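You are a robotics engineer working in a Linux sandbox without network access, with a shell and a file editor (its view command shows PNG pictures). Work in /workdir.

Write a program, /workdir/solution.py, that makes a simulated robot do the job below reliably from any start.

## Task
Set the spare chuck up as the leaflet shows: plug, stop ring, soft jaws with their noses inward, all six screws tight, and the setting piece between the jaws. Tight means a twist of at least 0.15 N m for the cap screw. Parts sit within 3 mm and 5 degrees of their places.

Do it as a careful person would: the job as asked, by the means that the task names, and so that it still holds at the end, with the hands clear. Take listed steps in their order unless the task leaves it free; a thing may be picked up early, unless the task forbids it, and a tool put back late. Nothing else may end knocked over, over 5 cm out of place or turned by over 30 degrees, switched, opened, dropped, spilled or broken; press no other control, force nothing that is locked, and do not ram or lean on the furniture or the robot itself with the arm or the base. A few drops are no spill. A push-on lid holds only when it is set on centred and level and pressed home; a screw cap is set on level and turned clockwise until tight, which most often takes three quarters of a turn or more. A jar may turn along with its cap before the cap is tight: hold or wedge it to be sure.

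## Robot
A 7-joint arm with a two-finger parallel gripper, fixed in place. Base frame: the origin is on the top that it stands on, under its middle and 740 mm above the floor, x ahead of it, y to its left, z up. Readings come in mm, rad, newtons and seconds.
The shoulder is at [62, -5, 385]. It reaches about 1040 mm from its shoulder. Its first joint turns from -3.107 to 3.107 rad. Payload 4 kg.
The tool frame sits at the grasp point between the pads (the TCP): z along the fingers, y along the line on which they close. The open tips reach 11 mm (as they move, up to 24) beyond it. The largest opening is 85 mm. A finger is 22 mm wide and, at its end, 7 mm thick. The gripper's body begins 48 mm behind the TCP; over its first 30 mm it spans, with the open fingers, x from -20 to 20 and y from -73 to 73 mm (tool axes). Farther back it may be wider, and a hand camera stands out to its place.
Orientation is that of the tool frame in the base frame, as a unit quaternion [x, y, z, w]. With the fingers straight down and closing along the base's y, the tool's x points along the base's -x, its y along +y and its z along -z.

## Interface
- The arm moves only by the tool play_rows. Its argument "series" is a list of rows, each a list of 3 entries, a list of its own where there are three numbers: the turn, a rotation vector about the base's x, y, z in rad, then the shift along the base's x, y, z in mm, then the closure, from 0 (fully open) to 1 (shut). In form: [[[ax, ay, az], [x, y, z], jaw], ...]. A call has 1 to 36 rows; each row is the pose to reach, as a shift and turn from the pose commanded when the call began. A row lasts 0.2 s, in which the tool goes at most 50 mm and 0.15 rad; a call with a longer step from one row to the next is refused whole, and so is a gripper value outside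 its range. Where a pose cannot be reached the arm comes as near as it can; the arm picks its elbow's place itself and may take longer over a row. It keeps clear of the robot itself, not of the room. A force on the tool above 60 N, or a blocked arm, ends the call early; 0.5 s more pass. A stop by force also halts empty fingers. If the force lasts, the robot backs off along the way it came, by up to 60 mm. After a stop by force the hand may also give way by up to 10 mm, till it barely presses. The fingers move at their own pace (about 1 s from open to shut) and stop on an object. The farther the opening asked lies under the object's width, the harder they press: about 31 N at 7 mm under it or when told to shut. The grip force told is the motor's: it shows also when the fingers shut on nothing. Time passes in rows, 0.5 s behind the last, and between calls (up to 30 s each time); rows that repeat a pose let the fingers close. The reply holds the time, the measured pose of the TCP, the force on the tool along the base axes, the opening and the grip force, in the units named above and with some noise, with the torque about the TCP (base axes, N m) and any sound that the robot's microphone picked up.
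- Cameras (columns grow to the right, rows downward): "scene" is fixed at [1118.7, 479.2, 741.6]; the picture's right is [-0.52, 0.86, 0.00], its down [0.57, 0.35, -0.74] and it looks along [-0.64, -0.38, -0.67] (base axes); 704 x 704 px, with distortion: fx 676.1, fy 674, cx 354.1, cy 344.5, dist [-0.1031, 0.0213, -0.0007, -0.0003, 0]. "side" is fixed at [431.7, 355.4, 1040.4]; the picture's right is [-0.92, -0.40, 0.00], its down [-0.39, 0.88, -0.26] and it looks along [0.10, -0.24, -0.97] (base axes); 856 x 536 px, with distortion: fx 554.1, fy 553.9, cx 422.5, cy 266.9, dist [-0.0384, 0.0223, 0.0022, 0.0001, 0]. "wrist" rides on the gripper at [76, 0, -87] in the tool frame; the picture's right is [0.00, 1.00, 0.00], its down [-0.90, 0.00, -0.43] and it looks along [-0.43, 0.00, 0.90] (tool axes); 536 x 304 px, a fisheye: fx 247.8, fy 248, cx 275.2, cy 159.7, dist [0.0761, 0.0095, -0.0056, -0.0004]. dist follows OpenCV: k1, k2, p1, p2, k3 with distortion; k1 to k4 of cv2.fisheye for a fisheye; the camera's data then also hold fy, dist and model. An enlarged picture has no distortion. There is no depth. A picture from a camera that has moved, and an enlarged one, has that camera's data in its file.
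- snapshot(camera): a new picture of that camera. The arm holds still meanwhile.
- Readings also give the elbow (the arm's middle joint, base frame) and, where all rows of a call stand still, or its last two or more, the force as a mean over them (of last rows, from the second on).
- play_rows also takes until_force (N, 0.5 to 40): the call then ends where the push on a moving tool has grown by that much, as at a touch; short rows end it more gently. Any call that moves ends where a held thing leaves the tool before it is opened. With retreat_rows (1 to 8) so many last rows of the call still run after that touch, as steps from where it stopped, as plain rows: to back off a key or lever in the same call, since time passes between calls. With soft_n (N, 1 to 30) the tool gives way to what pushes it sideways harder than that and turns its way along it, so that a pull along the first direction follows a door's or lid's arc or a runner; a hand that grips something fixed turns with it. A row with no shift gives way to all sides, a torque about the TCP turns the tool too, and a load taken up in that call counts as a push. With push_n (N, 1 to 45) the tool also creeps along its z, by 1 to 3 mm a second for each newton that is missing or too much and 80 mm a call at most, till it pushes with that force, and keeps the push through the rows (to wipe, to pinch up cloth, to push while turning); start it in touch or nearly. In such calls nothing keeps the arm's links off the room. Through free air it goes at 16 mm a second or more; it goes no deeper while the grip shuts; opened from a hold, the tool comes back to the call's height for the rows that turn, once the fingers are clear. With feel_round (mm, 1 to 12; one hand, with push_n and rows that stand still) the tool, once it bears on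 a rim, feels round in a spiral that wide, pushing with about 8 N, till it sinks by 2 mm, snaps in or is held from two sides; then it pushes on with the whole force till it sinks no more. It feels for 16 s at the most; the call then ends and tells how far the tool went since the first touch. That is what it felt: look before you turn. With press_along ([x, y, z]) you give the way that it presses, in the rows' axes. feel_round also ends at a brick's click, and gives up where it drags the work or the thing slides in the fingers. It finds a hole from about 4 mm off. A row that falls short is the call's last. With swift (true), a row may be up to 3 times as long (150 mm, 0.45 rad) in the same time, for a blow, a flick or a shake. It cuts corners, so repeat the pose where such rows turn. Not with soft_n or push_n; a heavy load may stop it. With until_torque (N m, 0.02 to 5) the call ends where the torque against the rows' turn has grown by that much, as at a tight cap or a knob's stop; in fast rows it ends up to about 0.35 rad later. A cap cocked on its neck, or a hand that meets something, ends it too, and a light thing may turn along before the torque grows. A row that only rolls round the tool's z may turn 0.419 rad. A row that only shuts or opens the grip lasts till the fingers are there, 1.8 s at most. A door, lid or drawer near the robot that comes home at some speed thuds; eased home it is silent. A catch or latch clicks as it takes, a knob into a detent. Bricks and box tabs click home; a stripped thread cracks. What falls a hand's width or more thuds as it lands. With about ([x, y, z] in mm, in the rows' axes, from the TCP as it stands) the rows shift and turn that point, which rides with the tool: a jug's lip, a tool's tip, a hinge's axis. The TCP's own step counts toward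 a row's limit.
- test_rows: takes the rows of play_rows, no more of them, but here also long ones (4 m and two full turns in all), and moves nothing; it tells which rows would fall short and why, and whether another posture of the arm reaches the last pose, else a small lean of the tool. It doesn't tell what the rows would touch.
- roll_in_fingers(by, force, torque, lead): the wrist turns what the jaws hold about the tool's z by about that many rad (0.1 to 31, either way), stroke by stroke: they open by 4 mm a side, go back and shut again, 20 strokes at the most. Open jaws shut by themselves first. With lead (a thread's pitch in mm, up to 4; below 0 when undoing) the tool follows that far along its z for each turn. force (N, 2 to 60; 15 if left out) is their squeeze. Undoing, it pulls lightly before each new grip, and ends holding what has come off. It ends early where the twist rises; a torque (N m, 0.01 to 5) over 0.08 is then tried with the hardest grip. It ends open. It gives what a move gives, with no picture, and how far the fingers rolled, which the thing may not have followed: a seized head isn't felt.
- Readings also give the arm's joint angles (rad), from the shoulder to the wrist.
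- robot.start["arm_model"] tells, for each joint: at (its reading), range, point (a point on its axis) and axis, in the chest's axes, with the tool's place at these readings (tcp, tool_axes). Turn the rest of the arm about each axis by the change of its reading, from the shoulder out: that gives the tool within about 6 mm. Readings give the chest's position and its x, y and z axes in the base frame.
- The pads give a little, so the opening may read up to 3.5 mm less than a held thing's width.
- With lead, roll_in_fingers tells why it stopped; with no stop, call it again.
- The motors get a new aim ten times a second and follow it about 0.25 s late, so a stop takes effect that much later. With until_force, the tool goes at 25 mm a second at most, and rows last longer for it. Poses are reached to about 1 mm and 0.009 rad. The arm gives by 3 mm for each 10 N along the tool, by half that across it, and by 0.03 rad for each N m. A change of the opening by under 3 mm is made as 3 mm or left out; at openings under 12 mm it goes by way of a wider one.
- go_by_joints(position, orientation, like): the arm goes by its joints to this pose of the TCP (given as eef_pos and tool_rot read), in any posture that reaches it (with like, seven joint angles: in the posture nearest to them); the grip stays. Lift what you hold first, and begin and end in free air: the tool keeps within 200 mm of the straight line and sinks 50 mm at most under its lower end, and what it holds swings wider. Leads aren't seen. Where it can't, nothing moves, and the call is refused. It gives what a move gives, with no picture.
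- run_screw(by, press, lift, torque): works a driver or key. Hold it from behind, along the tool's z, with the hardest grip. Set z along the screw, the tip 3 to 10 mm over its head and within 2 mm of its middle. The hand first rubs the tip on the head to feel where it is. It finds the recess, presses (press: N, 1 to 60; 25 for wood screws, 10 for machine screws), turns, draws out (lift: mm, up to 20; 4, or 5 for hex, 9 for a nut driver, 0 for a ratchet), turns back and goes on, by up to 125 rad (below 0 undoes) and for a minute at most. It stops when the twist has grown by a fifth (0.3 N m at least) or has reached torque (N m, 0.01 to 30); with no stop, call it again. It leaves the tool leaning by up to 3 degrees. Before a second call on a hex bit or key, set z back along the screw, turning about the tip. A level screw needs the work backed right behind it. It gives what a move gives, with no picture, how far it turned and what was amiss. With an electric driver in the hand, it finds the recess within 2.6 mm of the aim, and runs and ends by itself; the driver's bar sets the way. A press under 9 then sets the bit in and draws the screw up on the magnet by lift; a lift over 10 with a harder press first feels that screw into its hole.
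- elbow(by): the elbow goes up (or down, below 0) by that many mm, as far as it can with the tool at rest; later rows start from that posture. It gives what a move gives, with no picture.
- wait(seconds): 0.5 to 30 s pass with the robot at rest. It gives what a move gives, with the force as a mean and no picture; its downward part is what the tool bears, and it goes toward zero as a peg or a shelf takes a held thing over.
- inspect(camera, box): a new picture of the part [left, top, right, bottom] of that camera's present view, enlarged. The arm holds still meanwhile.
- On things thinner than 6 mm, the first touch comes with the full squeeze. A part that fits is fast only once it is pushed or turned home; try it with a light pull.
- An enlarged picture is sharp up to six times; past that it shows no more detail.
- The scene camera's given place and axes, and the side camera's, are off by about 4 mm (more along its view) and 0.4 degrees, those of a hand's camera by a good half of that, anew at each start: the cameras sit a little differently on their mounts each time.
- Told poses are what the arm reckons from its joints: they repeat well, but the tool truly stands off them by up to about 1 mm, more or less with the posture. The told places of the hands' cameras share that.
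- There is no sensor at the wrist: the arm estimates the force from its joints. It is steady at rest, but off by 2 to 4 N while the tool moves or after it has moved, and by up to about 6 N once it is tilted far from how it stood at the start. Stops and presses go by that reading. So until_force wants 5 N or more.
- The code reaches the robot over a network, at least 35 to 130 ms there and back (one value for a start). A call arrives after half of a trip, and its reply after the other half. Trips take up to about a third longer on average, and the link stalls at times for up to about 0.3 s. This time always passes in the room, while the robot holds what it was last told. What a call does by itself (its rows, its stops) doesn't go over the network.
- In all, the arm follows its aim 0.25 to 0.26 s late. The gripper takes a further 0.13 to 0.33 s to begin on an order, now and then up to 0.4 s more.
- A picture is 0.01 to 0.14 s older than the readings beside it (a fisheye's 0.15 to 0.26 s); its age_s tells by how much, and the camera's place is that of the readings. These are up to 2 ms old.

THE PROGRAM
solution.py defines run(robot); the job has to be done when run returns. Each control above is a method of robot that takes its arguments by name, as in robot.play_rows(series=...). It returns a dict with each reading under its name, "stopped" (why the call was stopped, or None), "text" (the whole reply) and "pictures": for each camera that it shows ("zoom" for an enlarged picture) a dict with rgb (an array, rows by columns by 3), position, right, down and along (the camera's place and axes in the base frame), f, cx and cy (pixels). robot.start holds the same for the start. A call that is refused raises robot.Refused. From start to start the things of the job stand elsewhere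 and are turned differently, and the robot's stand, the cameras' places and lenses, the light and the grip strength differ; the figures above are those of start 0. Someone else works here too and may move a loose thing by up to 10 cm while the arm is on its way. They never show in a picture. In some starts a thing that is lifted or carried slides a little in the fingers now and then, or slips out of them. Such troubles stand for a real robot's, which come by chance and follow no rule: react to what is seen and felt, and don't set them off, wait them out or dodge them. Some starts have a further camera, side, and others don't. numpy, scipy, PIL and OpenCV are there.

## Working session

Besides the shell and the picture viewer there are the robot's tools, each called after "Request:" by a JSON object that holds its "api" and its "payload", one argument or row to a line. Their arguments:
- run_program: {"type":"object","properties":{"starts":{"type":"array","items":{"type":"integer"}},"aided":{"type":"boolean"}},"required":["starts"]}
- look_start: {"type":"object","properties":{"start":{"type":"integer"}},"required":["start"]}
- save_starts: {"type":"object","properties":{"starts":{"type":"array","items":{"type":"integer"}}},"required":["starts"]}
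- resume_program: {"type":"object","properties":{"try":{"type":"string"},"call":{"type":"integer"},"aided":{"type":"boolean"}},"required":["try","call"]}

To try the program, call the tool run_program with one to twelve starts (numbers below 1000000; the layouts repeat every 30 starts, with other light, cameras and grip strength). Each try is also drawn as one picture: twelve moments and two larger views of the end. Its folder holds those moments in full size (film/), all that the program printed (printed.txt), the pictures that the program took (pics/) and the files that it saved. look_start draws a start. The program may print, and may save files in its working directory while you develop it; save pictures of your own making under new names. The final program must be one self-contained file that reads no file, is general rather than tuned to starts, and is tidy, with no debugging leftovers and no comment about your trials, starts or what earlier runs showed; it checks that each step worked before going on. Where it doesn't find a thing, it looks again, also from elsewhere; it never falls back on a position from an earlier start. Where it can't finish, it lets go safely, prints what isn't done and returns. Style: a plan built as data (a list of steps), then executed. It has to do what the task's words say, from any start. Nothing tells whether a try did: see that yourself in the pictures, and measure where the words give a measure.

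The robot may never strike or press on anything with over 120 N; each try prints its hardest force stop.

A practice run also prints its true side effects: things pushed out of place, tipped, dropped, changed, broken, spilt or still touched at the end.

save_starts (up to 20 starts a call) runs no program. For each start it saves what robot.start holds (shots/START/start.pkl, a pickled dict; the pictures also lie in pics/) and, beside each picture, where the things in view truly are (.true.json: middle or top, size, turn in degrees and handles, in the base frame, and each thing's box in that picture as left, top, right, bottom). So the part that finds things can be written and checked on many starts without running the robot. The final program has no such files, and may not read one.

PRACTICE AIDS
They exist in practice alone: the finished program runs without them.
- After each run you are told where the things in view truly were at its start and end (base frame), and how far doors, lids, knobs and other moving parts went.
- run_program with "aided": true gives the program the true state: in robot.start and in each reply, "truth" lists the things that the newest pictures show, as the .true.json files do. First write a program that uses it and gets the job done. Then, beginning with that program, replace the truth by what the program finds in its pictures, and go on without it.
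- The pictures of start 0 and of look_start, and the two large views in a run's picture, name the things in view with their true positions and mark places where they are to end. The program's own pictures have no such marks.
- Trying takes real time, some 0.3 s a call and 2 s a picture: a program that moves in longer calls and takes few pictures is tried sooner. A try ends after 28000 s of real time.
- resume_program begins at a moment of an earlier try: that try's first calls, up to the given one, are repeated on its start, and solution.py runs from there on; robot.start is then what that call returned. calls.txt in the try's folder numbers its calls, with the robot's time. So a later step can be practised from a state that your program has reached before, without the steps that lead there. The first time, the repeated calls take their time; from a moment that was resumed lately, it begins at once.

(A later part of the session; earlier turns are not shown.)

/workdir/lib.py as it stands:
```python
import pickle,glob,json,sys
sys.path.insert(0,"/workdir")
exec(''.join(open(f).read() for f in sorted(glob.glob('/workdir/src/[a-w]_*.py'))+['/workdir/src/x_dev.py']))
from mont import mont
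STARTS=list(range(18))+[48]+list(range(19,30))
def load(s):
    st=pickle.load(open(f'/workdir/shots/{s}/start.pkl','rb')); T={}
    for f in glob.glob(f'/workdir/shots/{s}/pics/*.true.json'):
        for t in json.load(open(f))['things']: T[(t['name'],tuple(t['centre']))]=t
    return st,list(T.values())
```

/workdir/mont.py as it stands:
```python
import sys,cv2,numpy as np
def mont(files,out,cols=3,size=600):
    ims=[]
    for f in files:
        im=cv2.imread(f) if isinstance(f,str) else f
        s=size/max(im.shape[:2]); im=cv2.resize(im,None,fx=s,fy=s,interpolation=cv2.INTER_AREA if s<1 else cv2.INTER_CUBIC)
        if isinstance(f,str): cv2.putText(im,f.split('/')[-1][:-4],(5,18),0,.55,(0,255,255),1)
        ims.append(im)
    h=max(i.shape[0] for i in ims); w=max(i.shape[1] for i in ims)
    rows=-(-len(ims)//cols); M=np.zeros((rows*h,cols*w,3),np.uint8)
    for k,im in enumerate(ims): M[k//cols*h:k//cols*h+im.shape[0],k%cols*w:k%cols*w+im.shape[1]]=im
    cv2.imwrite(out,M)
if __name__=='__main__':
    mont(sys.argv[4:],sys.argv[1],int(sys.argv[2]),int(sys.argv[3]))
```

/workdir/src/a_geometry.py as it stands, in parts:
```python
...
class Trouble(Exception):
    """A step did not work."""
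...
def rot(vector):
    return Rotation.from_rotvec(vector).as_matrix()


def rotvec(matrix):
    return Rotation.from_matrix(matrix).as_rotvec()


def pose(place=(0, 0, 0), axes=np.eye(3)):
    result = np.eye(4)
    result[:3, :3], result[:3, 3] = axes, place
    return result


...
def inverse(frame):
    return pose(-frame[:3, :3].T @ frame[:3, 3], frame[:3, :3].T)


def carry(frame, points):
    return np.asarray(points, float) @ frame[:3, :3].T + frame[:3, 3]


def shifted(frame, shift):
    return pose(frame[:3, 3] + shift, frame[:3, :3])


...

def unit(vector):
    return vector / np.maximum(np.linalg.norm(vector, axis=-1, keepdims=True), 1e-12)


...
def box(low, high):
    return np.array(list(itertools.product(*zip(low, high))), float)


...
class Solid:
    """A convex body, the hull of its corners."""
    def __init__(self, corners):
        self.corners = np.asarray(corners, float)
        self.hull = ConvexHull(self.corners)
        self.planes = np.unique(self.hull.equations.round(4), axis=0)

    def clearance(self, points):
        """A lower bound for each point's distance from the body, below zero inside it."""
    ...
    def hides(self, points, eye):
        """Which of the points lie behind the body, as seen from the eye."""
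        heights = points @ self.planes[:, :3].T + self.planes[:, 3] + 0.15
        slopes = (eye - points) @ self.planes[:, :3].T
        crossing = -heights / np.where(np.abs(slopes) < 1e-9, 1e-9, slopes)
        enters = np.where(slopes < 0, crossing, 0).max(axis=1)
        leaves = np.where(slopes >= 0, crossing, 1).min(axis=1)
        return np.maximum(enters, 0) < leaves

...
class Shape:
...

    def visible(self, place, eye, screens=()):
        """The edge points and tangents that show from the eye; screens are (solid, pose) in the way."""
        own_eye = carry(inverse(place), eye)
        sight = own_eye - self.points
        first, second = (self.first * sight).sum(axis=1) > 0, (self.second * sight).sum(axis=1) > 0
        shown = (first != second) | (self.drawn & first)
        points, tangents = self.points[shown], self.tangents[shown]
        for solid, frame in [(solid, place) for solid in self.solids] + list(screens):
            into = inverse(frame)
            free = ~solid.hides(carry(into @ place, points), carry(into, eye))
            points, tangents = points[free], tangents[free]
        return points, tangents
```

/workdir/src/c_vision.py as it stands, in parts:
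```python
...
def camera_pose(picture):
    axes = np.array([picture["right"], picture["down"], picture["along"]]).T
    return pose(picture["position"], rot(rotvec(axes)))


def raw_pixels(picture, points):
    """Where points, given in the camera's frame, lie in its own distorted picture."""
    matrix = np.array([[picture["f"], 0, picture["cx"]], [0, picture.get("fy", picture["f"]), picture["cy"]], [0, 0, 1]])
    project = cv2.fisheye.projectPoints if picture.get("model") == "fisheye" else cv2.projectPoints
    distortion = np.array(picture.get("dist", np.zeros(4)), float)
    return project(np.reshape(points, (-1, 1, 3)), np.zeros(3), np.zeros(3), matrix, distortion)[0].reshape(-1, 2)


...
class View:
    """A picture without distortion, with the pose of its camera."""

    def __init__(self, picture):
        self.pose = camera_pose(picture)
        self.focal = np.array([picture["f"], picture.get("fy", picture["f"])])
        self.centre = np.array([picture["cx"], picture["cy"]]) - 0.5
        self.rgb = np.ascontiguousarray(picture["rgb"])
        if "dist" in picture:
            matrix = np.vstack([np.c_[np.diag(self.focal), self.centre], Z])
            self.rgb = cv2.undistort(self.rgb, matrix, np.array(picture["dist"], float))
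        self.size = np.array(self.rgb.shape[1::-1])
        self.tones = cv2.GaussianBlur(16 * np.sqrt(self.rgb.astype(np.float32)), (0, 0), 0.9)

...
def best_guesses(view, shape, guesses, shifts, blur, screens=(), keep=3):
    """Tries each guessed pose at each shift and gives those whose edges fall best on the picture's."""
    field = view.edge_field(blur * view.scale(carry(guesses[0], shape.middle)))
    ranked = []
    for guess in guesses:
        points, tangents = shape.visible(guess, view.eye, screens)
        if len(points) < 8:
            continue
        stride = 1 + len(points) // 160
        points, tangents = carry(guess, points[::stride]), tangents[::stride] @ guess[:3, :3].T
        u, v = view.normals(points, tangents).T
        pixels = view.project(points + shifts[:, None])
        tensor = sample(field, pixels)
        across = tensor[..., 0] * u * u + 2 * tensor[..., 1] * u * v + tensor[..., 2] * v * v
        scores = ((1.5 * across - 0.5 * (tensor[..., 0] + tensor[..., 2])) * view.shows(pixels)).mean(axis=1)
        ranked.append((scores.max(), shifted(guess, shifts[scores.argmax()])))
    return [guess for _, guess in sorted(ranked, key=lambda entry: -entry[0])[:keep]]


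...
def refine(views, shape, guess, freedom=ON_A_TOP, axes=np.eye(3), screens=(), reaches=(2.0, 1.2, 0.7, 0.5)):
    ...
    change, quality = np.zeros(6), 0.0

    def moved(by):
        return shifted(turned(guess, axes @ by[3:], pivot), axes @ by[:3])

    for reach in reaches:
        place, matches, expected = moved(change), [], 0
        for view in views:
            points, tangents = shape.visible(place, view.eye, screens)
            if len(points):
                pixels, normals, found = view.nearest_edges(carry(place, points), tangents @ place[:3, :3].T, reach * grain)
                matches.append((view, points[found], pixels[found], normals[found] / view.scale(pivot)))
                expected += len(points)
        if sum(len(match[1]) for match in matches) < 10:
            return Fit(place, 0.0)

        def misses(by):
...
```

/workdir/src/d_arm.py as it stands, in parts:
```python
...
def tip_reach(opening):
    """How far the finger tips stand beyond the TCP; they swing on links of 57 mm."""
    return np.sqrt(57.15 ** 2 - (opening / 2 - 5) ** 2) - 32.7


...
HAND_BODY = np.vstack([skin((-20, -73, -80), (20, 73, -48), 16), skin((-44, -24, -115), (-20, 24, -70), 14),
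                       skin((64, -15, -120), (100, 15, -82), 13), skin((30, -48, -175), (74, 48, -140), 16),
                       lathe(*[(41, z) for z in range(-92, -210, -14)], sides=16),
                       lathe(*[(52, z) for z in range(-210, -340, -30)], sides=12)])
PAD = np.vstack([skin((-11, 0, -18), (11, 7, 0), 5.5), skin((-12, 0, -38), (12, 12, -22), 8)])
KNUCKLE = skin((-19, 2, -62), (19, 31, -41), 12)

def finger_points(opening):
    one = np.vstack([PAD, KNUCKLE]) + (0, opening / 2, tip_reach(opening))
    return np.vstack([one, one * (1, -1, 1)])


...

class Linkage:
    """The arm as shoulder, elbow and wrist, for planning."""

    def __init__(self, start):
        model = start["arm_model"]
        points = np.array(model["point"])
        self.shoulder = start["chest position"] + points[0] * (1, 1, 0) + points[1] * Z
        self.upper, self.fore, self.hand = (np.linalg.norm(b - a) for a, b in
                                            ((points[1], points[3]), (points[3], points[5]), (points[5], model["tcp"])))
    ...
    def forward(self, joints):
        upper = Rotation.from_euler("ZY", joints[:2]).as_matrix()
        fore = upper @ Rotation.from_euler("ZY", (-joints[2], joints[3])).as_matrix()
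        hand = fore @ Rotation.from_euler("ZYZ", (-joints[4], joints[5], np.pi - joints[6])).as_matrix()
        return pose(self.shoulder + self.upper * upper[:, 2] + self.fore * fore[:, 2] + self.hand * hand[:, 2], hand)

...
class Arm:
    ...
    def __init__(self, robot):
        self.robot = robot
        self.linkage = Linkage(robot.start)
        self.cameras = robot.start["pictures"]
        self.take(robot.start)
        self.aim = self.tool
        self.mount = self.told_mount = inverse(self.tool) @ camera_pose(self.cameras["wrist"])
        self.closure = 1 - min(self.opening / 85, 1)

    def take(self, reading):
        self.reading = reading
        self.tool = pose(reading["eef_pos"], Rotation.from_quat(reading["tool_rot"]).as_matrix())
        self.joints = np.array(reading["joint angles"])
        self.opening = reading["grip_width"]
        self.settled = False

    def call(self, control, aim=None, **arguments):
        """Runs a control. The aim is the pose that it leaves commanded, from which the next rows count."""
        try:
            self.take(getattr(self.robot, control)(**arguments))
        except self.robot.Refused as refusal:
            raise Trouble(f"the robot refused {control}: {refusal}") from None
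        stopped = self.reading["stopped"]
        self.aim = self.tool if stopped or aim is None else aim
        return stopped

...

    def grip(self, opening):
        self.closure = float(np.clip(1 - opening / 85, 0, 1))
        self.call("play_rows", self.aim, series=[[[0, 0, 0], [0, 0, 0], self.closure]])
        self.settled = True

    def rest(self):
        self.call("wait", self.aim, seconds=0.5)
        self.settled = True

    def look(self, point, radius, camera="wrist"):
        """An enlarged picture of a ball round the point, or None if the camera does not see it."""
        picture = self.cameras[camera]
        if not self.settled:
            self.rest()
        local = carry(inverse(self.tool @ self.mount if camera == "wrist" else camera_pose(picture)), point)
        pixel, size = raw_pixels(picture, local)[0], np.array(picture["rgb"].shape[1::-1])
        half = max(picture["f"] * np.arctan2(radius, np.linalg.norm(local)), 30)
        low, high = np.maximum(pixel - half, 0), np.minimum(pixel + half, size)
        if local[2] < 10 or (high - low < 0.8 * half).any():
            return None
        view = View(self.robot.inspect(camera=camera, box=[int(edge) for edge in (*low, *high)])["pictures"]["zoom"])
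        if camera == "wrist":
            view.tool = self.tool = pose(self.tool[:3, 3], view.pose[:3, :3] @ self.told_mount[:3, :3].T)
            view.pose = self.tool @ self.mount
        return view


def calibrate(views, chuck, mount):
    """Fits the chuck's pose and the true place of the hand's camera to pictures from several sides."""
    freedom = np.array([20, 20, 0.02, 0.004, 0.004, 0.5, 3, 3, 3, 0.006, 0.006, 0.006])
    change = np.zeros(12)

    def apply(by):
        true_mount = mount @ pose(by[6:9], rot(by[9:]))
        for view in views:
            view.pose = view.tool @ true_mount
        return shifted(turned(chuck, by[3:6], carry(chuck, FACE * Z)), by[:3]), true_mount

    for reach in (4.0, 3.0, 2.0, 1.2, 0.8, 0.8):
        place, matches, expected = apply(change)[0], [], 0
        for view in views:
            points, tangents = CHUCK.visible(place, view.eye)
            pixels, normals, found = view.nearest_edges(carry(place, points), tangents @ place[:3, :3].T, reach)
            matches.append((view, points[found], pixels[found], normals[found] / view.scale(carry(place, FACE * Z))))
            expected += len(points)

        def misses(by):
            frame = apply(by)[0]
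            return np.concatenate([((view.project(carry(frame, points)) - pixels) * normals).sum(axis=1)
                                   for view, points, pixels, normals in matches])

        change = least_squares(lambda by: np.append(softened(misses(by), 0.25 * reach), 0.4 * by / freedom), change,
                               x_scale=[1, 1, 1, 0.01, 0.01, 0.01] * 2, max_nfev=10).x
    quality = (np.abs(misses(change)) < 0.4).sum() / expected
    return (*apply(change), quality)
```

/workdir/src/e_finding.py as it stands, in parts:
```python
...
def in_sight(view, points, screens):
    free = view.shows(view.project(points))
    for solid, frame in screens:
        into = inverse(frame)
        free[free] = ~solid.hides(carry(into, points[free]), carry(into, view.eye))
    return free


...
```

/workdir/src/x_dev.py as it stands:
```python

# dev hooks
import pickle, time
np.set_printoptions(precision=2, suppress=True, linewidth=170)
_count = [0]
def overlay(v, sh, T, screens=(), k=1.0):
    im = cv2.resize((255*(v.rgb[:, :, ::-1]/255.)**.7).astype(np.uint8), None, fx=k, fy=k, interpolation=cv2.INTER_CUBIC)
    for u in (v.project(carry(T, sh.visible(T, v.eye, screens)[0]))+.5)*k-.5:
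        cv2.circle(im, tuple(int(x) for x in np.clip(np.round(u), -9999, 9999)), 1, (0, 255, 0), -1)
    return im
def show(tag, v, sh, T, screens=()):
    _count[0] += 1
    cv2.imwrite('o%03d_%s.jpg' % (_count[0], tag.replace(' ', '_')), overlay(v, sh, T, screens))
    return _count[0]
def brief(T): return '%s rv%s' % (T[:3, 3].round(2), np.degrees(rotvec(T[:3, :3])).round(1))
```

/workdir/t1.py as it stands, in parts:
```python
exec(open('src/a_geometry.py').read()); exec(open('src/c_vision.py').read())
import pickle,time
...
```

```bash
cd /workdir && sed -n '/for k in/,$p' exp4.py; cut -c1-210 runs/012_start0/printed.txt | head -70
```

```text
[320.14 -50.01   5.9 ] rv[-0.  -0.  -0.1] 0.5
[320.76 -50.12   0.76] rv[ 0.   0.  -0.2] 0.5
[320.12 -50.01 124.21] rv[  0.2 180.    0. ]
down 307.6 [320.3, -50.5, 123.7] [0.  0.1 0.2] [-1.4, -0.8, -0.7] [0.25, -0.19, 0.08] 36.3 0.1 None [0.093, 0.565, 0.384, 2.457, -0.925, 0.255, -1.993]
grip 309.2 [320.2, -50.5, 123.9] [ 0.   0.1 -0.2] [-1.7, -0.9, -0.3] [0.23, -0.23, 0.1] 18.1 30.7 None [0.094, 0.564, 0.386, 2.457, -0.927, 0.255, -1.997]
lift 310.8 [320.4, -49.6, 174.8] [ 0.1  0.  -0.2] [-0.3, -0.6, -2.0] [0.2, 0.01, 0.11] 18.1 30.8 None [0.353, 0.426, 0.71, 2.423, -0.639, 0.471, -2.248]
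over     t324.7 tip[-1.5   0.32  2.99] yaw-27 lean[-0.4 -0.1] F[-0.9, -0.7, -0.7] M[0.29, -0.05, 0.01] w18.1 q[-1.3  1.9] el[294.8, -260.9, 617.0] 
touch    t325.6 tip[-0.09 -0.26 -4.6 ] yaw-27 lean[ 0.  -0.5] F[-0.4, -1.3, 2.4] M[0.27, -0.01, -0.02] w18.1 q[-1.3  1.9] el[297.1, -260.8, 614.8] 
seek     t327.2 tip[ 0.02 -0.12 -4.7 ] yaw-52 lean[-0.  -0.4] F[-1.1, -2.1, 7.3] M[0.2, -0.02, -0.05] w18.1 q[-1.2  1.6] el[291.9, -245.0, 637.0] 
seek     t328.8 tip[ 0.1  -0.26 -4.8 ] yaw-77 lean[-0.2 -0.3] F[-1.9, -1.6, 7.8] M[0.21, 0.05, 0.06] w18.1 q[-1.1  1.2] el[287.9, -226.1, 657.1] 
seek     t330.4 tip[ 0.08 -0.43 -4.9 ] yaw-102 lean[ 0.1 -0.3] F[-0.1, -1.8, 5.3] M[0.21, -0.1, 0.0] w18.1 q[-1.   0.8] el[283.0, -205.9, 676.1] 
   TRUE [([520.0, -56.0, 95.0], -75.0, 0), ([520.0, -56.0, 164.0], 78.0, 0)]
stroke   t337.5 tip[ 0.08  0.33 -5.61] yaw13 lean[ 0.1 -0.2] F[-1.5, -0.8, 6.4] M[0.03, -0.03, 0.04] w18.1 q[ 0.2 -2.6] el[288.2, 1.0, 738.9] 
   TRUE [([520.0, -56.0, 94.0], 41.0, 0), ([520.0, -56.0, 163.0], -167.0, 0)]
back     t343.5 tip[-0.59 -0.06  0.1 ] yaw-43 lean[-0.4  0.2] F[-0.7, -1.0, -1.2] M[0.21, 0.0, 0.03] w18.1 q[-1.4  1.6] el[300.1, -273.1, 596.9] 
in       t344.7 tip[ 0.05  0.06 -5.71] yaw-43 lean[-0.2  0.1] F[-0.4, -0.3, 0.6] M[0.07, 0.0, 0.03] w18.1 q[-1.4  1.6] el[301.3, -272.9, 596.0] stopped in row 1: the force on the tool changed by as much as was 
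stroke   t353.2 tip[-0.    0.51 -6.6 ] yaw13 lean[-0.1  0.2] F[-1.9, -0.1, 5.6] M[0.11, 0.0, 0.1] w18.1 q[ 0.1 -2.7] el[286.0, -23.1, 739.0] 
   TRUE [([520.0, -56.0, 93.0], 103.0, 0), ([520.0, -56.0, 162.0], -167.0, 0)]
back     t359.4 tip[-0.72 -0.63 -2.3 ] yaw-43 lean[-0.5 -0.3] F[-0.6, -0.9, -1.1] M[0.2, -0.2, -0.04] w18.1 q[-1.4  1.6] el[304.0, -276.1, 588.0] 
in       t360.7 tip[ 0.09  0.04 -6.81] yaw-43 lean[-0.2 -0.2] F[-0.8, -1.3, 0.1] M[0.3, -0.16, 0.04] w18.1 q[-1.4  1.6] el[304.8, -277.2, 587.1] stopped in row 1: the force on the tool changed by as much as was
stroke   t369.3 tip[ 0.04  0.3  -7.81] yaw13 lean[ 0.  -0.2] F[-0.4, -0.8, 3.4] M[0.56, 0.16, -0.01] w18.1 q[ 0.  -2.8] el[285.9, -28.0, 738.9] 
   TRUE [([520.0, -56.0, 92.0], 165.0, 0), ([520.0, -56.0, 161.0], -167.0, 0)]
back     t375.3 tip[-0.61  0.01 -2.5 ] yaw-43 lean[-0.2  0.4] F[0.4, -0.2, -1.1] M[0.05, 0.01, -0.03] w18.1 q[-1.6  1.5] el[313.0, -297.0, 543.0] 
in       t376.6 tip[-0.21 -0.39 -7.9 ] yaw-43 lean[-0.2  0.4] F[0.0, -0.9, -0.9] M[0.03, -0.13, -0.01] w18.1 q[-1.6  1.5] el[314.0, -297.1, 542.0] stopped in row 1: the force on the tool changed by as much as w
stroke   t385.0 tip[-0.2   0.31 -9.  ] yaw13 lean[-0.1  0.2] F[-0.5, -0.5, 4.5] M[0.35, 0.29, -0.1] w18.1 q[-0.2 -2.9] el[283.0, -62.0, 736.0] 
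   TRUE [([520.0, -56.0, 91.0], -136.0, 0), ([520.0, -56.0, 160.0], -167.0, 0)]
back     t391.2 tip[-0.79 -0.06 -3.6 ] yaw-43 lean[-0.4  0.2] F[0.2, -0.5, -0.6] M[0.23, 0.05, 0.0] w18.1 q[-1.4  1.6] el[304.0, -278.1, 585.0] 
in       t392.4 tip[ 0.11 -0.16 -9.  ] yaw-43 lean[-0.4  0.2] F[-0.1, -1.9, 0.3] M[0.3, -0.02, 0.06] w18.1 q[-1.4  1.6] el[305.9, -278.0, 584.0] stopped in row 1: the force on the tool changed by as much as was
stroke   t400.9 tip[ 0.44  0.14 -9.8 ] yaw13 lean[-0.   0.2] F[-1.5, 0.6, 5.3] M[0.37, 0.21, -0.02] w18.1 q[ 0.  -2.8] el[286.9, -30.1, 738.0] 
   TRUE [([520.0, -56.0, 90.0], -75.0, 0), ([520.0, -56.0, 159.0], -167.0, 0)]
back     t407.0 tip[-0.93  0.61 -5.  ] yaw-43 lean[-0.6  0.3] F[0.4, -0.8, -1.7] M[0.15, 0.06, -0.04] w18.1 q[-1.6  1.5] el[317.1, -294.1, 542.1] 
in       t408.2 tip[ 0.02 -0.18 -9.7 ] yaw-43 lean[-0.5  0.1] F[0.3, -0.1, -0.3] M[-0.07, -0.04, -0.01] w18.1 q[-1.6  1.5] el[317.1, -295.0, 540.1] stopped in row 1: the force on the tool changed by as much as 
stroke   t411.6 tip[ -0.    -0.32 -10.  ] yaw-136 lean[-0.2  0.5] F[0.2, -0.8, -0.9] M[0.07, 0.1, -0.07] w18.1 q[-1.2  0.1] el[292.9, -252.1, 627.9] stopped in row 12: the torque grew by the amount asked; the c
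   TRUE [([520.0, -56.0, 89.0], -159.0, 0), ([520.0, -56.0, 159.0], 44.0, 0)]

over     t420.9 tip[-1.53  1.1   2.46] yaw-17 lean[-0.1  0. ] F[-0.8, -1.3, -0.5] M[0.35, 0.06, 0.01] w18.1 q[-1.2  2.1] el[364.0, -188.8, 606.1] 
touch    t421.9 tip[-1.23  1.    0.26] yaw-17 lean[-0.1  0. ] F[-0.8, -1.2, 0.1] M[0.27, 0.1, 0.06] w18.1 q[-1.2  2.1] el[364.9, -189.1, 605.0] stopped in row 1: the force on the tool changed by as much as was 
seek     t423.5 tip[-0.39  1.3   0.06] yaw-42 lean[-0.1  0.1] F[-1.3, -1.0, 7.3] M[0.21, 0.26, -0.01] w18.1 q[-1.1  1.7] el[359.1, -177.0, 622.8] 
seek     t425.1 tip[0.24 1.18 0.06] yaw-67 lean[0.1 0.1] F[0.5, 0.6, 4.4] M[0.21, -0.09, 0.13] w18.1 q[-1.   1.3] el[352.8, -161.8, 640.1] 
seek     t426.7 tip[ 0.84  0.98 -0.04] yaw-92 lean[0.3 0.2] F[-1.1, -1.2, 6.6] M[0.27, 0.08, 0.02] w18.1 q[-0.9  0.9] el[347.1, -144.9, 656.1] 
   TRUE [([584.0, 27.0, 95.0], -69.0, 0), ([584.0, 27.0, 169.0], 88.0, 2)]
stroke   t433.8 tip[-0.68  0.56 -0.84] yaw23 lean[-0.1 -0.2] F[-1.5, -1.1, 4.2] M[0.14, 0.12, 0.06] w18.1 q[ 0.3 -2.6] el[322.3, 48.0, 711.0] 
   TRUE [([584.0, 27.0, 94.0], 50.0, 0), ([585.0, 28.0, 168.0], -157.0, 2)]
back     t440.0 tip[-0.51 -0.31  3.36] yaw-33 lean[-0.3  0.2] F[0.6, -0.2, -0.8] M[0.06, 0.23, -0.06] w18.1 q[-1.2  1.8] el[360.2, -182.9, 615.9] 
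in       t441.2 tip[-0.9  -0.47 -0.54] yaw-34 lean[-0.4  0.1] F[0.3, -1.5, 0.5] M[0.25, 0.2, -0.07] w18.1 q[-1.2  1.8] el[362.2, -181.9, 615.0] stopped in row 1: the force on the tool changed by as much as was 
stroke   t453.0 tip[-0.24  0.67 -1.64] yaw23 lean[0. 0.] F[-1.0, -0.4, 3.7] M[0.37, 0.02, -0.01] w18.1 q[ 0.3 -2.6] el[322.9, 47.1, 709.9] 
   TRUE [([584.0, 27.0, 93.0], 122.0, 0), ([585.0, 27.0, 167.0], -157.0, 2)]
back     t459.1 tip[ 0.39 -0.81  2.86] yaw-33 lean[-0.3  0.2] F[0.9, -0.8, -0.8] M[0.23, 0.09, -0.07] w18.1 q[-1.2  1.8] el[361.9, -184.1, 614.1] 
in       t460.4 tip[ 0.2  -0.37 -1.44] yaw-34 lean[-0.4  0.1] F[1.0, -1.3, -0.2] M[0.29, 0.08, -0.13] w18.1 q[-1.2  1.8] el[363.1, -182.9, 611.9] stopped in row 1: the force on the tool changed by as much as wa
stroke   t466.3 tip[ 0.43 -1.9  -2.24] yaw-156 lean[-0.   0.2] F[0.3, -0.9, 0.0] M[0.25, -0.12, 0.07] w18.1 q[-0.7 -0. ] el[337.0, -100.1, 685.9] stopped in row 6: the torque grew by the amount asked; the comma
   TRUE [([584.0, 27.0, 92.0], 6.0, 0), ([583.0, 25.0, 167.0], 24.0, 2)]

over     t474.1 tip[0.65 0.91 2.49] yaw-30 lean[-0.2  0.1] F[-0.2, -1.2, -0.6] M[0.38, -0.13, 0.01] w18.1 q[-1.3  2. ] el[282.0, -274.1, 614.0] 
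touch    t475.1 tip[1.05 0.31 0.39] yaw-30 lean[-0.2  0.1] F[-0.5, -1.0, -0.1] M[0.21, 0.0, 0.0] w18.1 q[-1.3  2. ] el[282.2, -274.9, 614.1] stopped in row 1: the force on the tool changed by as much as was ask
seek     t476.8 tip[1.4  0.98 0.19] yaw-55 lean[-0.1 -0.1] F[-1.0, -0.3, 7.2] M[0.15, -0.22, 0.04] w18.1 q[-1.2  1.6] el[278.0, -257.0, 636.8] 
seek     t478.3 tip[ 1.61  0.39 -0.21] yaw-80 lean[-0.2  0.1] F[0.6, -1.2, 8.0] M[0.19, 0.14, -0.09] w18.1 q[-1.1  1.2] el[274.9, -239.0, 656.0] 
seek     t479.9 tip[ 2.   -0.33  0.1 ] yaw-105 lean[ 0.3 -0. ] F[0.9, -2.7, 5.7] M[0.06, 0.15, 0.03] w18.1 q[-1.   0.8] el[271.0, -218.9, 676.1] 
   TRUE [([520.0, -84.0, 95.0], -71.0, 0), ([521.0, -85.0, 169.0], 75.0, 2)]
stroke   t487.0 tip[ 1.15  0.3  -0.51] yaw10 lean[-0.1 -0.5] F[-2.0, -2.2, 5.0] M[0.45, -0.04, 0.06] w18.1 q[ 0.2 -2.7] el[288.9, -11.0, 738.2] 
   TRUE [([520.0, -84.0, 94.0], 55.0, 0), ([522.0, -84.0, 168.0], -170.0, 2)]
back     t493.0 tip[-0.    0.83  3.4 ] yaw-46 lean[-0.1  0.7] F[-0.2, -1.7, -0.7] M[0.29, -0.01, -0.02] w18.1 q[-1.3  1.7] el[278.9, -278.0, 612.0] 
in       t494.2 tip[ 0.23  0.1  -0.5 ] yaw-46 lean[-0.1  0.4] F[-0.5, -2.5, 0.0] M[0.34, 0.01, -0.13] w18.1 q[-1.3  1.7] el[281.0, -277.8, 612.0] stopped in row 1: the force on the tool changed by as much as wa
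stroke   t498.3 tip[ 0.31 -0.8  -0.7 ] yaw-130 lean[0.3 0.1] F[-1.5, -0.9, 0.4] M[0.34, -0.01, 0.18] w18.1 q[-1.   0.4] el[268.0, -212.0, 682.0] stopped in row 5: the torque grew by the amount asked; the comman
   TRUE [([520.0, -84.0, 94.0], -27.0, 0), ([519.0, -85.0, 168.0], 50.0, 2)]

over     t507.2 tip[-0.1   1.51  3.03] yaw-19 lean[ 0.1 -0.1] F[-0.5, -0.2, -0.8] M[0.18, 0.01, 0.11] w18.1 q[-1.3  2. ] el[350.1, -211.0, 605.8] 
touch    t508.3 tip[0.4  1.51 0.63] yaw-19 lean[ 0.1 -0.1] F[-0.3, -0.2, 0.5] M[0.22, 0.09, 0.08] w18.1 q[-1.3  2. ] el[349.9, -211.1, 605.1] stopped in row 1: the force on the tool changed by as much as was as
seek     t509.9 tip[1.11 1.2  0.54] yaw-43 lean[ 0.1 -0.3] F[-0.9, -0.8, 7.1] M[0.12, -0.04, -0.11] w18.1 q[-1.2  1.6] el[344.2, -197.0, 625.3] 
seek     t511.5 tip[1.85 0.6  0.34] yaw-68 lean[ 0.2 -0.3] F[-1.1, -0.7, 5.2] M[0.15, 0.05, -0.13] w18.1 q[-1.1  1.2] el[338.0, -181.1, 644.0] 
seek     t513.1 tip[ 2.09 -0.03  0.25] yaw-93 lean[ 0.5 -0.6] F[-0.6, -1.3, 6.0] M[-0.03, -0.02, -0.09] w18.1 q[-1.   0.8] el[330.9, -162.0, 663.1] 
```

```bash
cd /workdir && python3 - <<'E'
import re
p='src/a_geometry.py'; s=open(p).read()
s=s.replace('''def unit(vector):''','''def between(start, end, share):
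    """The pose that lies this share of the way from one pose to another."""
    turn = rotvec(end[:3, :3] @ start[:3, :3].T)
    return pose(start[:3, 3] + share * (end[:3, 3] - start[:3, 3]), rot(share * turn) @ start[:3, :3])


def gap(start, end):
    """The distance and the angle between two poses."""
    return np.linalg.norm(end[:3, 3] - start[:3, 3]), np.linalg.norm(rotvec(end[:3, :3] @ start[:3, :3].T))


def unit(vector):''')
s=s.replace('''        self.planes = np.unique(self.hull.equations.round(4), axis=0)
''','''        self.planes = np.unique(self.hull.equations.round(4), axis=0)
        self.low, self.high = self.corners.min(axis=0), self.corners.max(axis=0)
''')
s=s.replace('''        heights = points @ self.planes[:, :3].T + self.planes[:, 3] + 0.15
''','''        heights = points @ self.planes[:, :3].T + self.planes[:, 3] + 0.15
''')
s=s.replace('''    def visible(self, place, eye, screens=()):''','''    def bodies(self, place):
        return [(solid, place) for solid in self.solids]

    def visible(self, place, eye, screens=()):''')
s=s.replace("for solid, frame in [(solid, place) for solid in self.solids] + list(screens):","for solid, frame in self.bodies(place) + list(screens):")
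open(p,'w').write(s)

p='src/d_arm.py'; s=open(p).read()
a=s.index('    def call(self, control'); b=s.index('    def grip(self, opening):')
s=s[:a]+'''    def call(self, control, aim, **arguments):
        """Runs a control; the aim is the pose that it leaves commanded. Gives the reason if it was stopped."""
        try:
            self.take(getattr(self.robot, control)(**arguments))
        except self.robot.Refused as refusal:
            raise Trouble(f"the robot refused {control}: {refusal}") from None
        self.aim = self.tool if self.reading["stopped"] else aim
        return self.reading["stopped"]

    def play(self, poses, rests=0, **options):
        """Goes through the poses, one to a row, and stays at the last one for some more rows."""
        poses = poses + poses[-1:] * rests
        for first in range(0, len(poses), 36):
            part, rows, turn = poses[first:first + 36], [], np.zeros(3)
            for frame in part:
                short = rotvec(frame[:3, :3] @ self.aim[:3, :3].T)
                turn = min(short, short - 2 * np.pi * unit(short), key=lambda way: np.linalg.norm(way - turn))
                rows.append([turn.tolist(), (frame[:3, 3] - self.aim[:3, 3]).tolist(), self.closure])
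            stopped = self.call("play_rows", part[-1], series=rows, **options)
            if stopped:
                return stopped
        self.settled = rests > 0
        return None

    def move(self, *goals, speed=150, **options):
        """Goes straight from each pose to the next."""
        poses = []
        for start, goal in zip((self.aim, *goals), goals):
            distance, angle = gap(start, goal)
            count = int(np.ceil(max(distance / (0.2 * speed), angle / 0.1, 1)))
            poses += [between(start, goal, row / count) for row in range(1, count + 1)]
        return self.play(poses, **options)

    def feel_to(self, *goals, force=8, speed=25):
        """Goes slowly, up to a touch on the last stretch; tells whether there was one."""
        start, goal = (self.aim, *goals)[-2:]
        stopped = self.move(*goals, speed=speed, until_force=force)
        if stopped:
            way = goal[:3, 3] - start[:3, 3]
            on_line = between(start, goal, (self.tool[:3, 3] - start[:3, 3]) @ way / (way @ way))
            if gap(on_line, self.tool)[0] < 1.5:
                self.aim = on_line
        return bool(stopped)

    def swing_to(self, goal, joints, halvings=2):
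        """Goes by the joints, and in shorter stretches where the robot refuses the whole."""
        quaternion = Rotation.from_matrix(goal[:3, :3]).as_quat()
        try:
            return self.call("go_by_joints", goal, position=goal[:3, 3].tolist(), orientation=quaternion.tolist(), like=joints.tolist())
        except Trouble:
            if not halvings:
                raise
        middle = (self.joints + joints) / 2
        return self.swing_to(self.linkage.forward(middle), middle, halvings - 1) or self.swing_to(goal, joints, halvings - 1)

'''+s[b:]
s=s.replace('''        self.closure = 1 - min(self.opening / 85, 1)
''','''        self.closure = 1 - min(self.opening / 85, 1)
        self.corrections = {camera: np.zeros(3) for camera in self.cameras if camera != "wrist"}
''')
a=s.index('    def look(self, point'); b=s.index('def calibrate(')
s=s[:a]+'''    def view(self, picture, camera):
        """The picture with the best known pose of its camera."""
        view = View(picture)
        if camera == "wrist":
            view.tool = self.tool = pose(self.tool[:3, 3], view.pose[:3, :3] @ self.told_mount[:3, :3].T)
            view.pose, view.screens = self.tool @ self.mount, hand_screens(self.opening, self.tool)
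        else:
            view.pose = shifted(view.pose, self.corrections[camera])
        return view

    def snapshot(self, camera):
        return self.view(self.robot.snapshot(camera=camera)["pictures"][camera], camera)

    def look(self, point, radius, camera="wrist"):
        """An enlarged picture of a ball round the point, or of the nearest place that the camera sees."""
        picture = self.cameras[camera]
        if not self.settled:
            self.rest()
        frame = self.tool @ self.mount if camera == "wrist" else shifted(camera_pose(picture), self.corrections[camera])
        local, size = carry(inverse(frame), point), np.array(picture["rgb"].shape[1::-1])
        pixel = np.clip(raw_pixels(picture, local)[0], 0, size)
        half = max(picture["f"] * np.arctan2(radius, np.linalg.norm(local)), 30)
        edges = *np.maximum(pixel - half, 0), *np.minimum(pixel + half, size)
        return self.view(self.robot.inspect(camera=camera, box=[int(edge) for edge in edges])["pictures"]["zoom"], camera)


'''+s[b:]
a=s.index('def finger_points(opening):'); b=s.index('class Linkage:')
s=s[:a]+'''def hand_points(opening):
    """Points all over the hand, in the tool frame."""
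    finger = np.vstack([PAD, KNUCKLE]) + (0, opening / 2, tip_reach(opening))
    return np.vstack([finger, finger * (1, -1, 1), HAND_BODY])


def hand_screens(opening, tool):
    """The fingers and the palm as bodies that hide things from a camera."""
    finger = np.vstack([box((-11.5, 0.1, -38), (11.5, 7.5, 0.5)), box((-13, 3, -50), (13, 14, -30))]) + (0, opening / 2, tip_reach(opening))
    return [(Solid(corners), tool) for corners in (finger, finger * (1, -1, 1), box((-20, -73, -110), (20, 73, -48)))]


'''+s[b:]
s=s.rstrip()+'\n'
open(p,'w').write(s)

p='src/c_vision.py'; s=open(p).read()
s=s.replace('''        self.pose = camera_pose(picture)
        self.focal''','''        self.pose, self.screens = camera_pose(picture), []
        self.focal''')
s=s.replace('"""A picture without distortion, with the pose of its camera."""','"""A picture without distortion, with the pose of its camera and the parts of the hand that hide things in it."""')
s=s.replace("points, tangents = shape.visible(guess, view.eye, screens)","points, tangents = shape.visible(guess, view.eye, [*view.screens, *screens])")
s=s.replace("points, tangents = shape.visible(place, view.eye, screens)","points, tangents = shape.visible(place, view.eye, [*view.screens, *screens])")
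open(p,'w').write(s)
p='src/e_finding.py'; s=open(p).read()
s=s.replace("    for solid, frame in screens:\n        into = inverse(frame)\n        free[free]","    for solid, frame in [*view.screens, *screens]:\n        into = inverse(frame)\n        free[free]")
open(p,'w').write(s)
E
python3 - <<'E'
exec(open('/workdir/lib.py').read())
import json,glob
for f in sorted(glob.glob('/workdir/runs/009_start0/pics/*.json'))[:8]:
    d=json.load(open(f)); print(f[-24:],{k:(v if not isinstance(v,list) else np.round(v,2).tolist()) for k,v in d.items()})
print(cv2.imread(sorted(glob.glob('/workdir/runs/009_start0/pics/*zoom*.png'))[0]).shape)
for s in STARTS:
    st,T=load(s); K=Linkage(st)
    key=[t for t in T if 'key' in t['name']][0]
    print(s,np.round(st['eef_pos']),list(st['pictures']),np.round(st['pictures']['scene']['position']),'key r',round(np.linalg.norm((key['centre']-K.shoulder)[:2])),sorted(set(t['name'] for t in T)-{'bore plug','stop ring','setting piece','soft jaw','cap screw','t-handle hex key'}))
E
```

```text
art0/pics/000_scene.json {'position': [1118.7, 479.2, 741.6], 'right': [-0.52, 0.86, 0.0], 'down': [0.57, 0.35, -0.74], 'along': [-0.64, -0.38, -0.67], 'f': 676.1, 'cx': 354.1, 'cy': 344.5, 'fy': 674.0, 'dist': [-0.1, 0.02, -0.0, -0.0, 0.0], 'model': 'radial', 'age_s': 0.066}
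tart0/pics/000_side.json {'position': [431.7, 355.4, 1040.4], 'right': [-0.92, -0.4, 0.0], 'down': [-0.39, 0.88, -0.26], 'along': [0.1, -0.24, -0.97], 'f': 554.1, 'cx': 422.5, 'cy': 266.9, 'fy': 553.9, 'dist': [-0.04, 0.02, 0.0, 0.0, 0.0], 'model': 'radial', 'age_s': 0.095}
art0/pics/000_wrist.json {'position': [435.3, 290.0, 389.7], 'right': [0.0, 1.0, 0.0], 'down': [0.9, -0.0, 0.43], 'along': [0.43, -0.0, -0.9], 'f': 247.8, 'cx': 275.2, 'cy': 159.7, 'fy': 248.0, 'dist': [0.08, 0.01, -0.01, -0.0], 'model': 'fisheye', 'age_s': 0.233}
tart0/pics/003_zoom.json {'position': [483.8, 55.6, 262.7], 'right': [0.86, 0.5, 0.0], 'down': [0.45, -0.78, 0.43], 'along': [0.22, -0.37, -0.9], 'f': 538.8, 'cx': 271.1, 'cy': 310.1, 'age_s': 0.237}
tart0/pics/007_zoom.json {'position': [580.1, 39.0, 263.2], 'right': [0.64, -0.76, -0.0], 'down': [-0.69, -0.58, 0.43], 'along': [-0.33, -0.27, -0.9], 'f': 541.2, 'cx': 269.6, 'cy': 312.9, 'age_s': 0.214}
tart0/pics/011_zoom.json {'position': [580.2, -57.7, 262.2], 'right': [-0.64, -0.77, 0.0], 'down': [-0.69, 0.58, 0.43], 'along': [-0.33, 0.28, -0.9], 'f': 535.7, 'cx': 269.8, 'cy': 312.5, 'age_s': 0.24}
tart0/pics/015_zoom.json {'position': [484.2, -75.6, 262.5], 'right': [-0.87, 0.5, -0.0], 'down': [0.45, 0.78, 0.43], 'along': [0.22, 0.37, -0.9], 'f': 538.6, 'cx': 268.4, 'cy': 312.7, 'age_s': 0.216}
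tart0/pics/020_zoom.json {'position': [843.2, 76.9, 194.1], 'right': [0.1, -0.99, -0.0], 'down': [-0.99, -0.1, 0.1], 'along': [-0.1, -0.01, -1.0], 'f': 1341.2, 'cx': 271.7, 'cy': 263.5, 'age_s': 0.212}
(536, 536, 3)
0 [510. 289. 302.] ['scene', 'wrist', 'side'] [1119.  479.  742.] key r 265 []
1 [ 373. -276.  325.] ['scene', 'wrist', 'side'] [1444.  490.  924.] key r 265 ['jaw blank carton', 'leaflet']
2 [457.  54. 376.] ['scene', 'wrist', 'side'] [ 479. 1108. 1227.] key r 283 ['leaflet']Traceback (most recent call last):
  File "<stdin>", line 8, in <module>
IndexError: list index out of range
```

```bash
cd /workdir && python3 - <<'E'
exec(open('/workdir/lib.py').read())
for s in STARTS:
    st,T=load(s); K=Linkage(st)
    key=[t for t in T if 'key' in t['name']]
    print(s,np.round(st['eef_pos']),list(st['pictures']),np.round(st['pictures']['scene']['position']),'key r',[round(np.linalg.norm((k['centre']-K.shoulder)[:2])) for k in key],K.shoulder.round(),len(T),sorted(set(t['name'] for t in T)-{'bore plug','stop ring','setting piece','soft jaw','cap screw','t-handle hex key'}))
E
```

```text
0 [510. 289. 302.] ['scene', 'wrist', 'side'] [1119.  479.  742.] key r [265] [ 60.   0. 385.] 13 []
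1 [ 373. -276.  325.] ['scene', 'wrist', 'side'] [1444.  490.  924.] key r [265] [ 60.  -0. 385.] 15 ['jaw blank carton', 'leaflet']
2 [457.  54. 376.] ['scene', 'wrist', 'side'] [ 479. 1108. 1227.] key r [283] [ 60.  -0. 385.] 14 ['leaflet']
3 [ 230. -426.  329.] ['scene', 'wrist', 'side'] [1426. -735. 1457.] key r [] [ 60.   0. 385.] 12 []
4 [ 519. -162.  284.] ['scene', 'wrist', 'side'] [ 38. 512. 820.] key r [265] [ 60.   0. 385.] 14 ['leaflet']
5 [451.  88. 381.] ['scene', 'wrist', 'side'] [ 638. 1220. 1076.] key r [283] [ 60.   0. 385.] 14 ['leaflet']
6 [520. 242. 379.] ['scene', 'wrist', 'side'] [ -0. 672. 748.] key r [265] [ 60.   0. 385.] 13 []
7 [520. 216. 288.] ['scene', 'wrist', 'side'] [665. 949. 830.] key r [297] [ 60.   0. 385.] 14 ['leaflet']
8 [259. 347. 312.] ['scene', 'wrist', 'side'] [1019.  626.  685.] key r [] [ 60.  -0. 385.] 12 []
9 [ 504. -205.  300.] ['scene', 'wrist', 'side'] [-180.  424.  686.] key r [265] [ 60.   0. 385.] 14 ['leaflet']
10 [ 557. -154.  316.] ['scene', 'wrist', 'side'] [1051.  398.  791.] key r [265] [ 60.   0. 385.] 14 ['leaflet']
11 [501. -52. 313.] ['scene', 'wrist', 'side'] [1227.  305.  616.] key r [265] [ 60.   0. 385.] 14 ['leaflet']
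12 [106. 489. 331.] ['scene', 'wrist', 'side'] [ 589. 1304. 1001.] key r [283] [ 60.  -0. 385.] 13 []
13 [574. 188. 353.] ['scene', 'wrist', 'side'] [ 56. 539. 798.] key r [265] [ 60.  -0. 385.] 13 []
14 [465. 168. 289.] ['scene', 'wrist', 'side'] [ 399. 1152.  740.] key r [280] [ 60.   0. 385.] 14 ['leaflet']
15 [ 88. 418. 297.] ['scene', 'wrist', 'side'] [ 600. 1138.  686.] key r [283] [ 60.   0. 385.] 13 []
16 [445. 213. 289.] ['scene', 'wrist', 'side'] [1225.  589. 1188.] key r [265] [ 60.  -0. 385.] 13 []
17 [538.  73. 289.] ['scene', 'wrist', 'side'] [1257. -786. 1010.] key r [622] [ 60.   0. 385.] 14 ['leaflet']
48 [397. 209. 285.] ['scene', 'wrist', 'side'] [1114.  429.  840.] key r [265] [ 60.   0. 385.] 13 []
19 [315. 378. 372.] ['scene', 'wrist', 'side'] [1214.  196.  744.] key r [] [ 60.   0. 385.] 12 []
20 [528. 132. 297.] ['scene', 'wrist', 'side'] [1292.  221.  702.] key r [265] [ 60.   0. 385.] 13 []
21 [341. 360. 280.] ['scene', 'wrist', 'side'] [1207.  126.  741.] key r [265] [ 60.  -0. 385.] 13 []
22 [ 542. -226.  289.] ['scene', 'wrist', 'side'] [-246.  516. 1029.] key r [265] [ 60.   0. 385.] 14 ['leaflet']
23 [343. 309. 274.] ['scene', 'wrist', 'side'] [1016.  363.  886.] key r [265] [ 60.   0. 385.] 13 []
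24 [328. 432. 272.] ['scene', 'wrist', 'side'] [-360.  433.  884.] key r [280] [ 60.  -0. 385.] 14 ['leaflet']
25 [311. 345. 323.] ['scene', 'wrist', 'side'] [ 725. 1039.  745.] key r [278] [ 60.   0. 385.] 14 ['leaflet']
26 [ 69. 424. 354.] ['scene', 'wrist', 'side'] [ 550. 1188.  678.] key r [281] [ 60.  -0. 385.] 13 []
27 [543.  20. 307.] ['scene', 'wrist', 'side'] [1148.  308.  849.] key r [265] [ 60.   0. 385.] 14 ['leaflet']
28 [516. 167. 300.] ['scene', 'wrist', 'side'] [1160.  211.  804.] key r [265] [ 60.   0. 385.] 13 []
29 [ -32. -445.  329.] ['scene', 'wrist', 'side'] [  269. -1114.   774.] key r [338] [ 60.   0. 385.] 14 ['leaflet']
```

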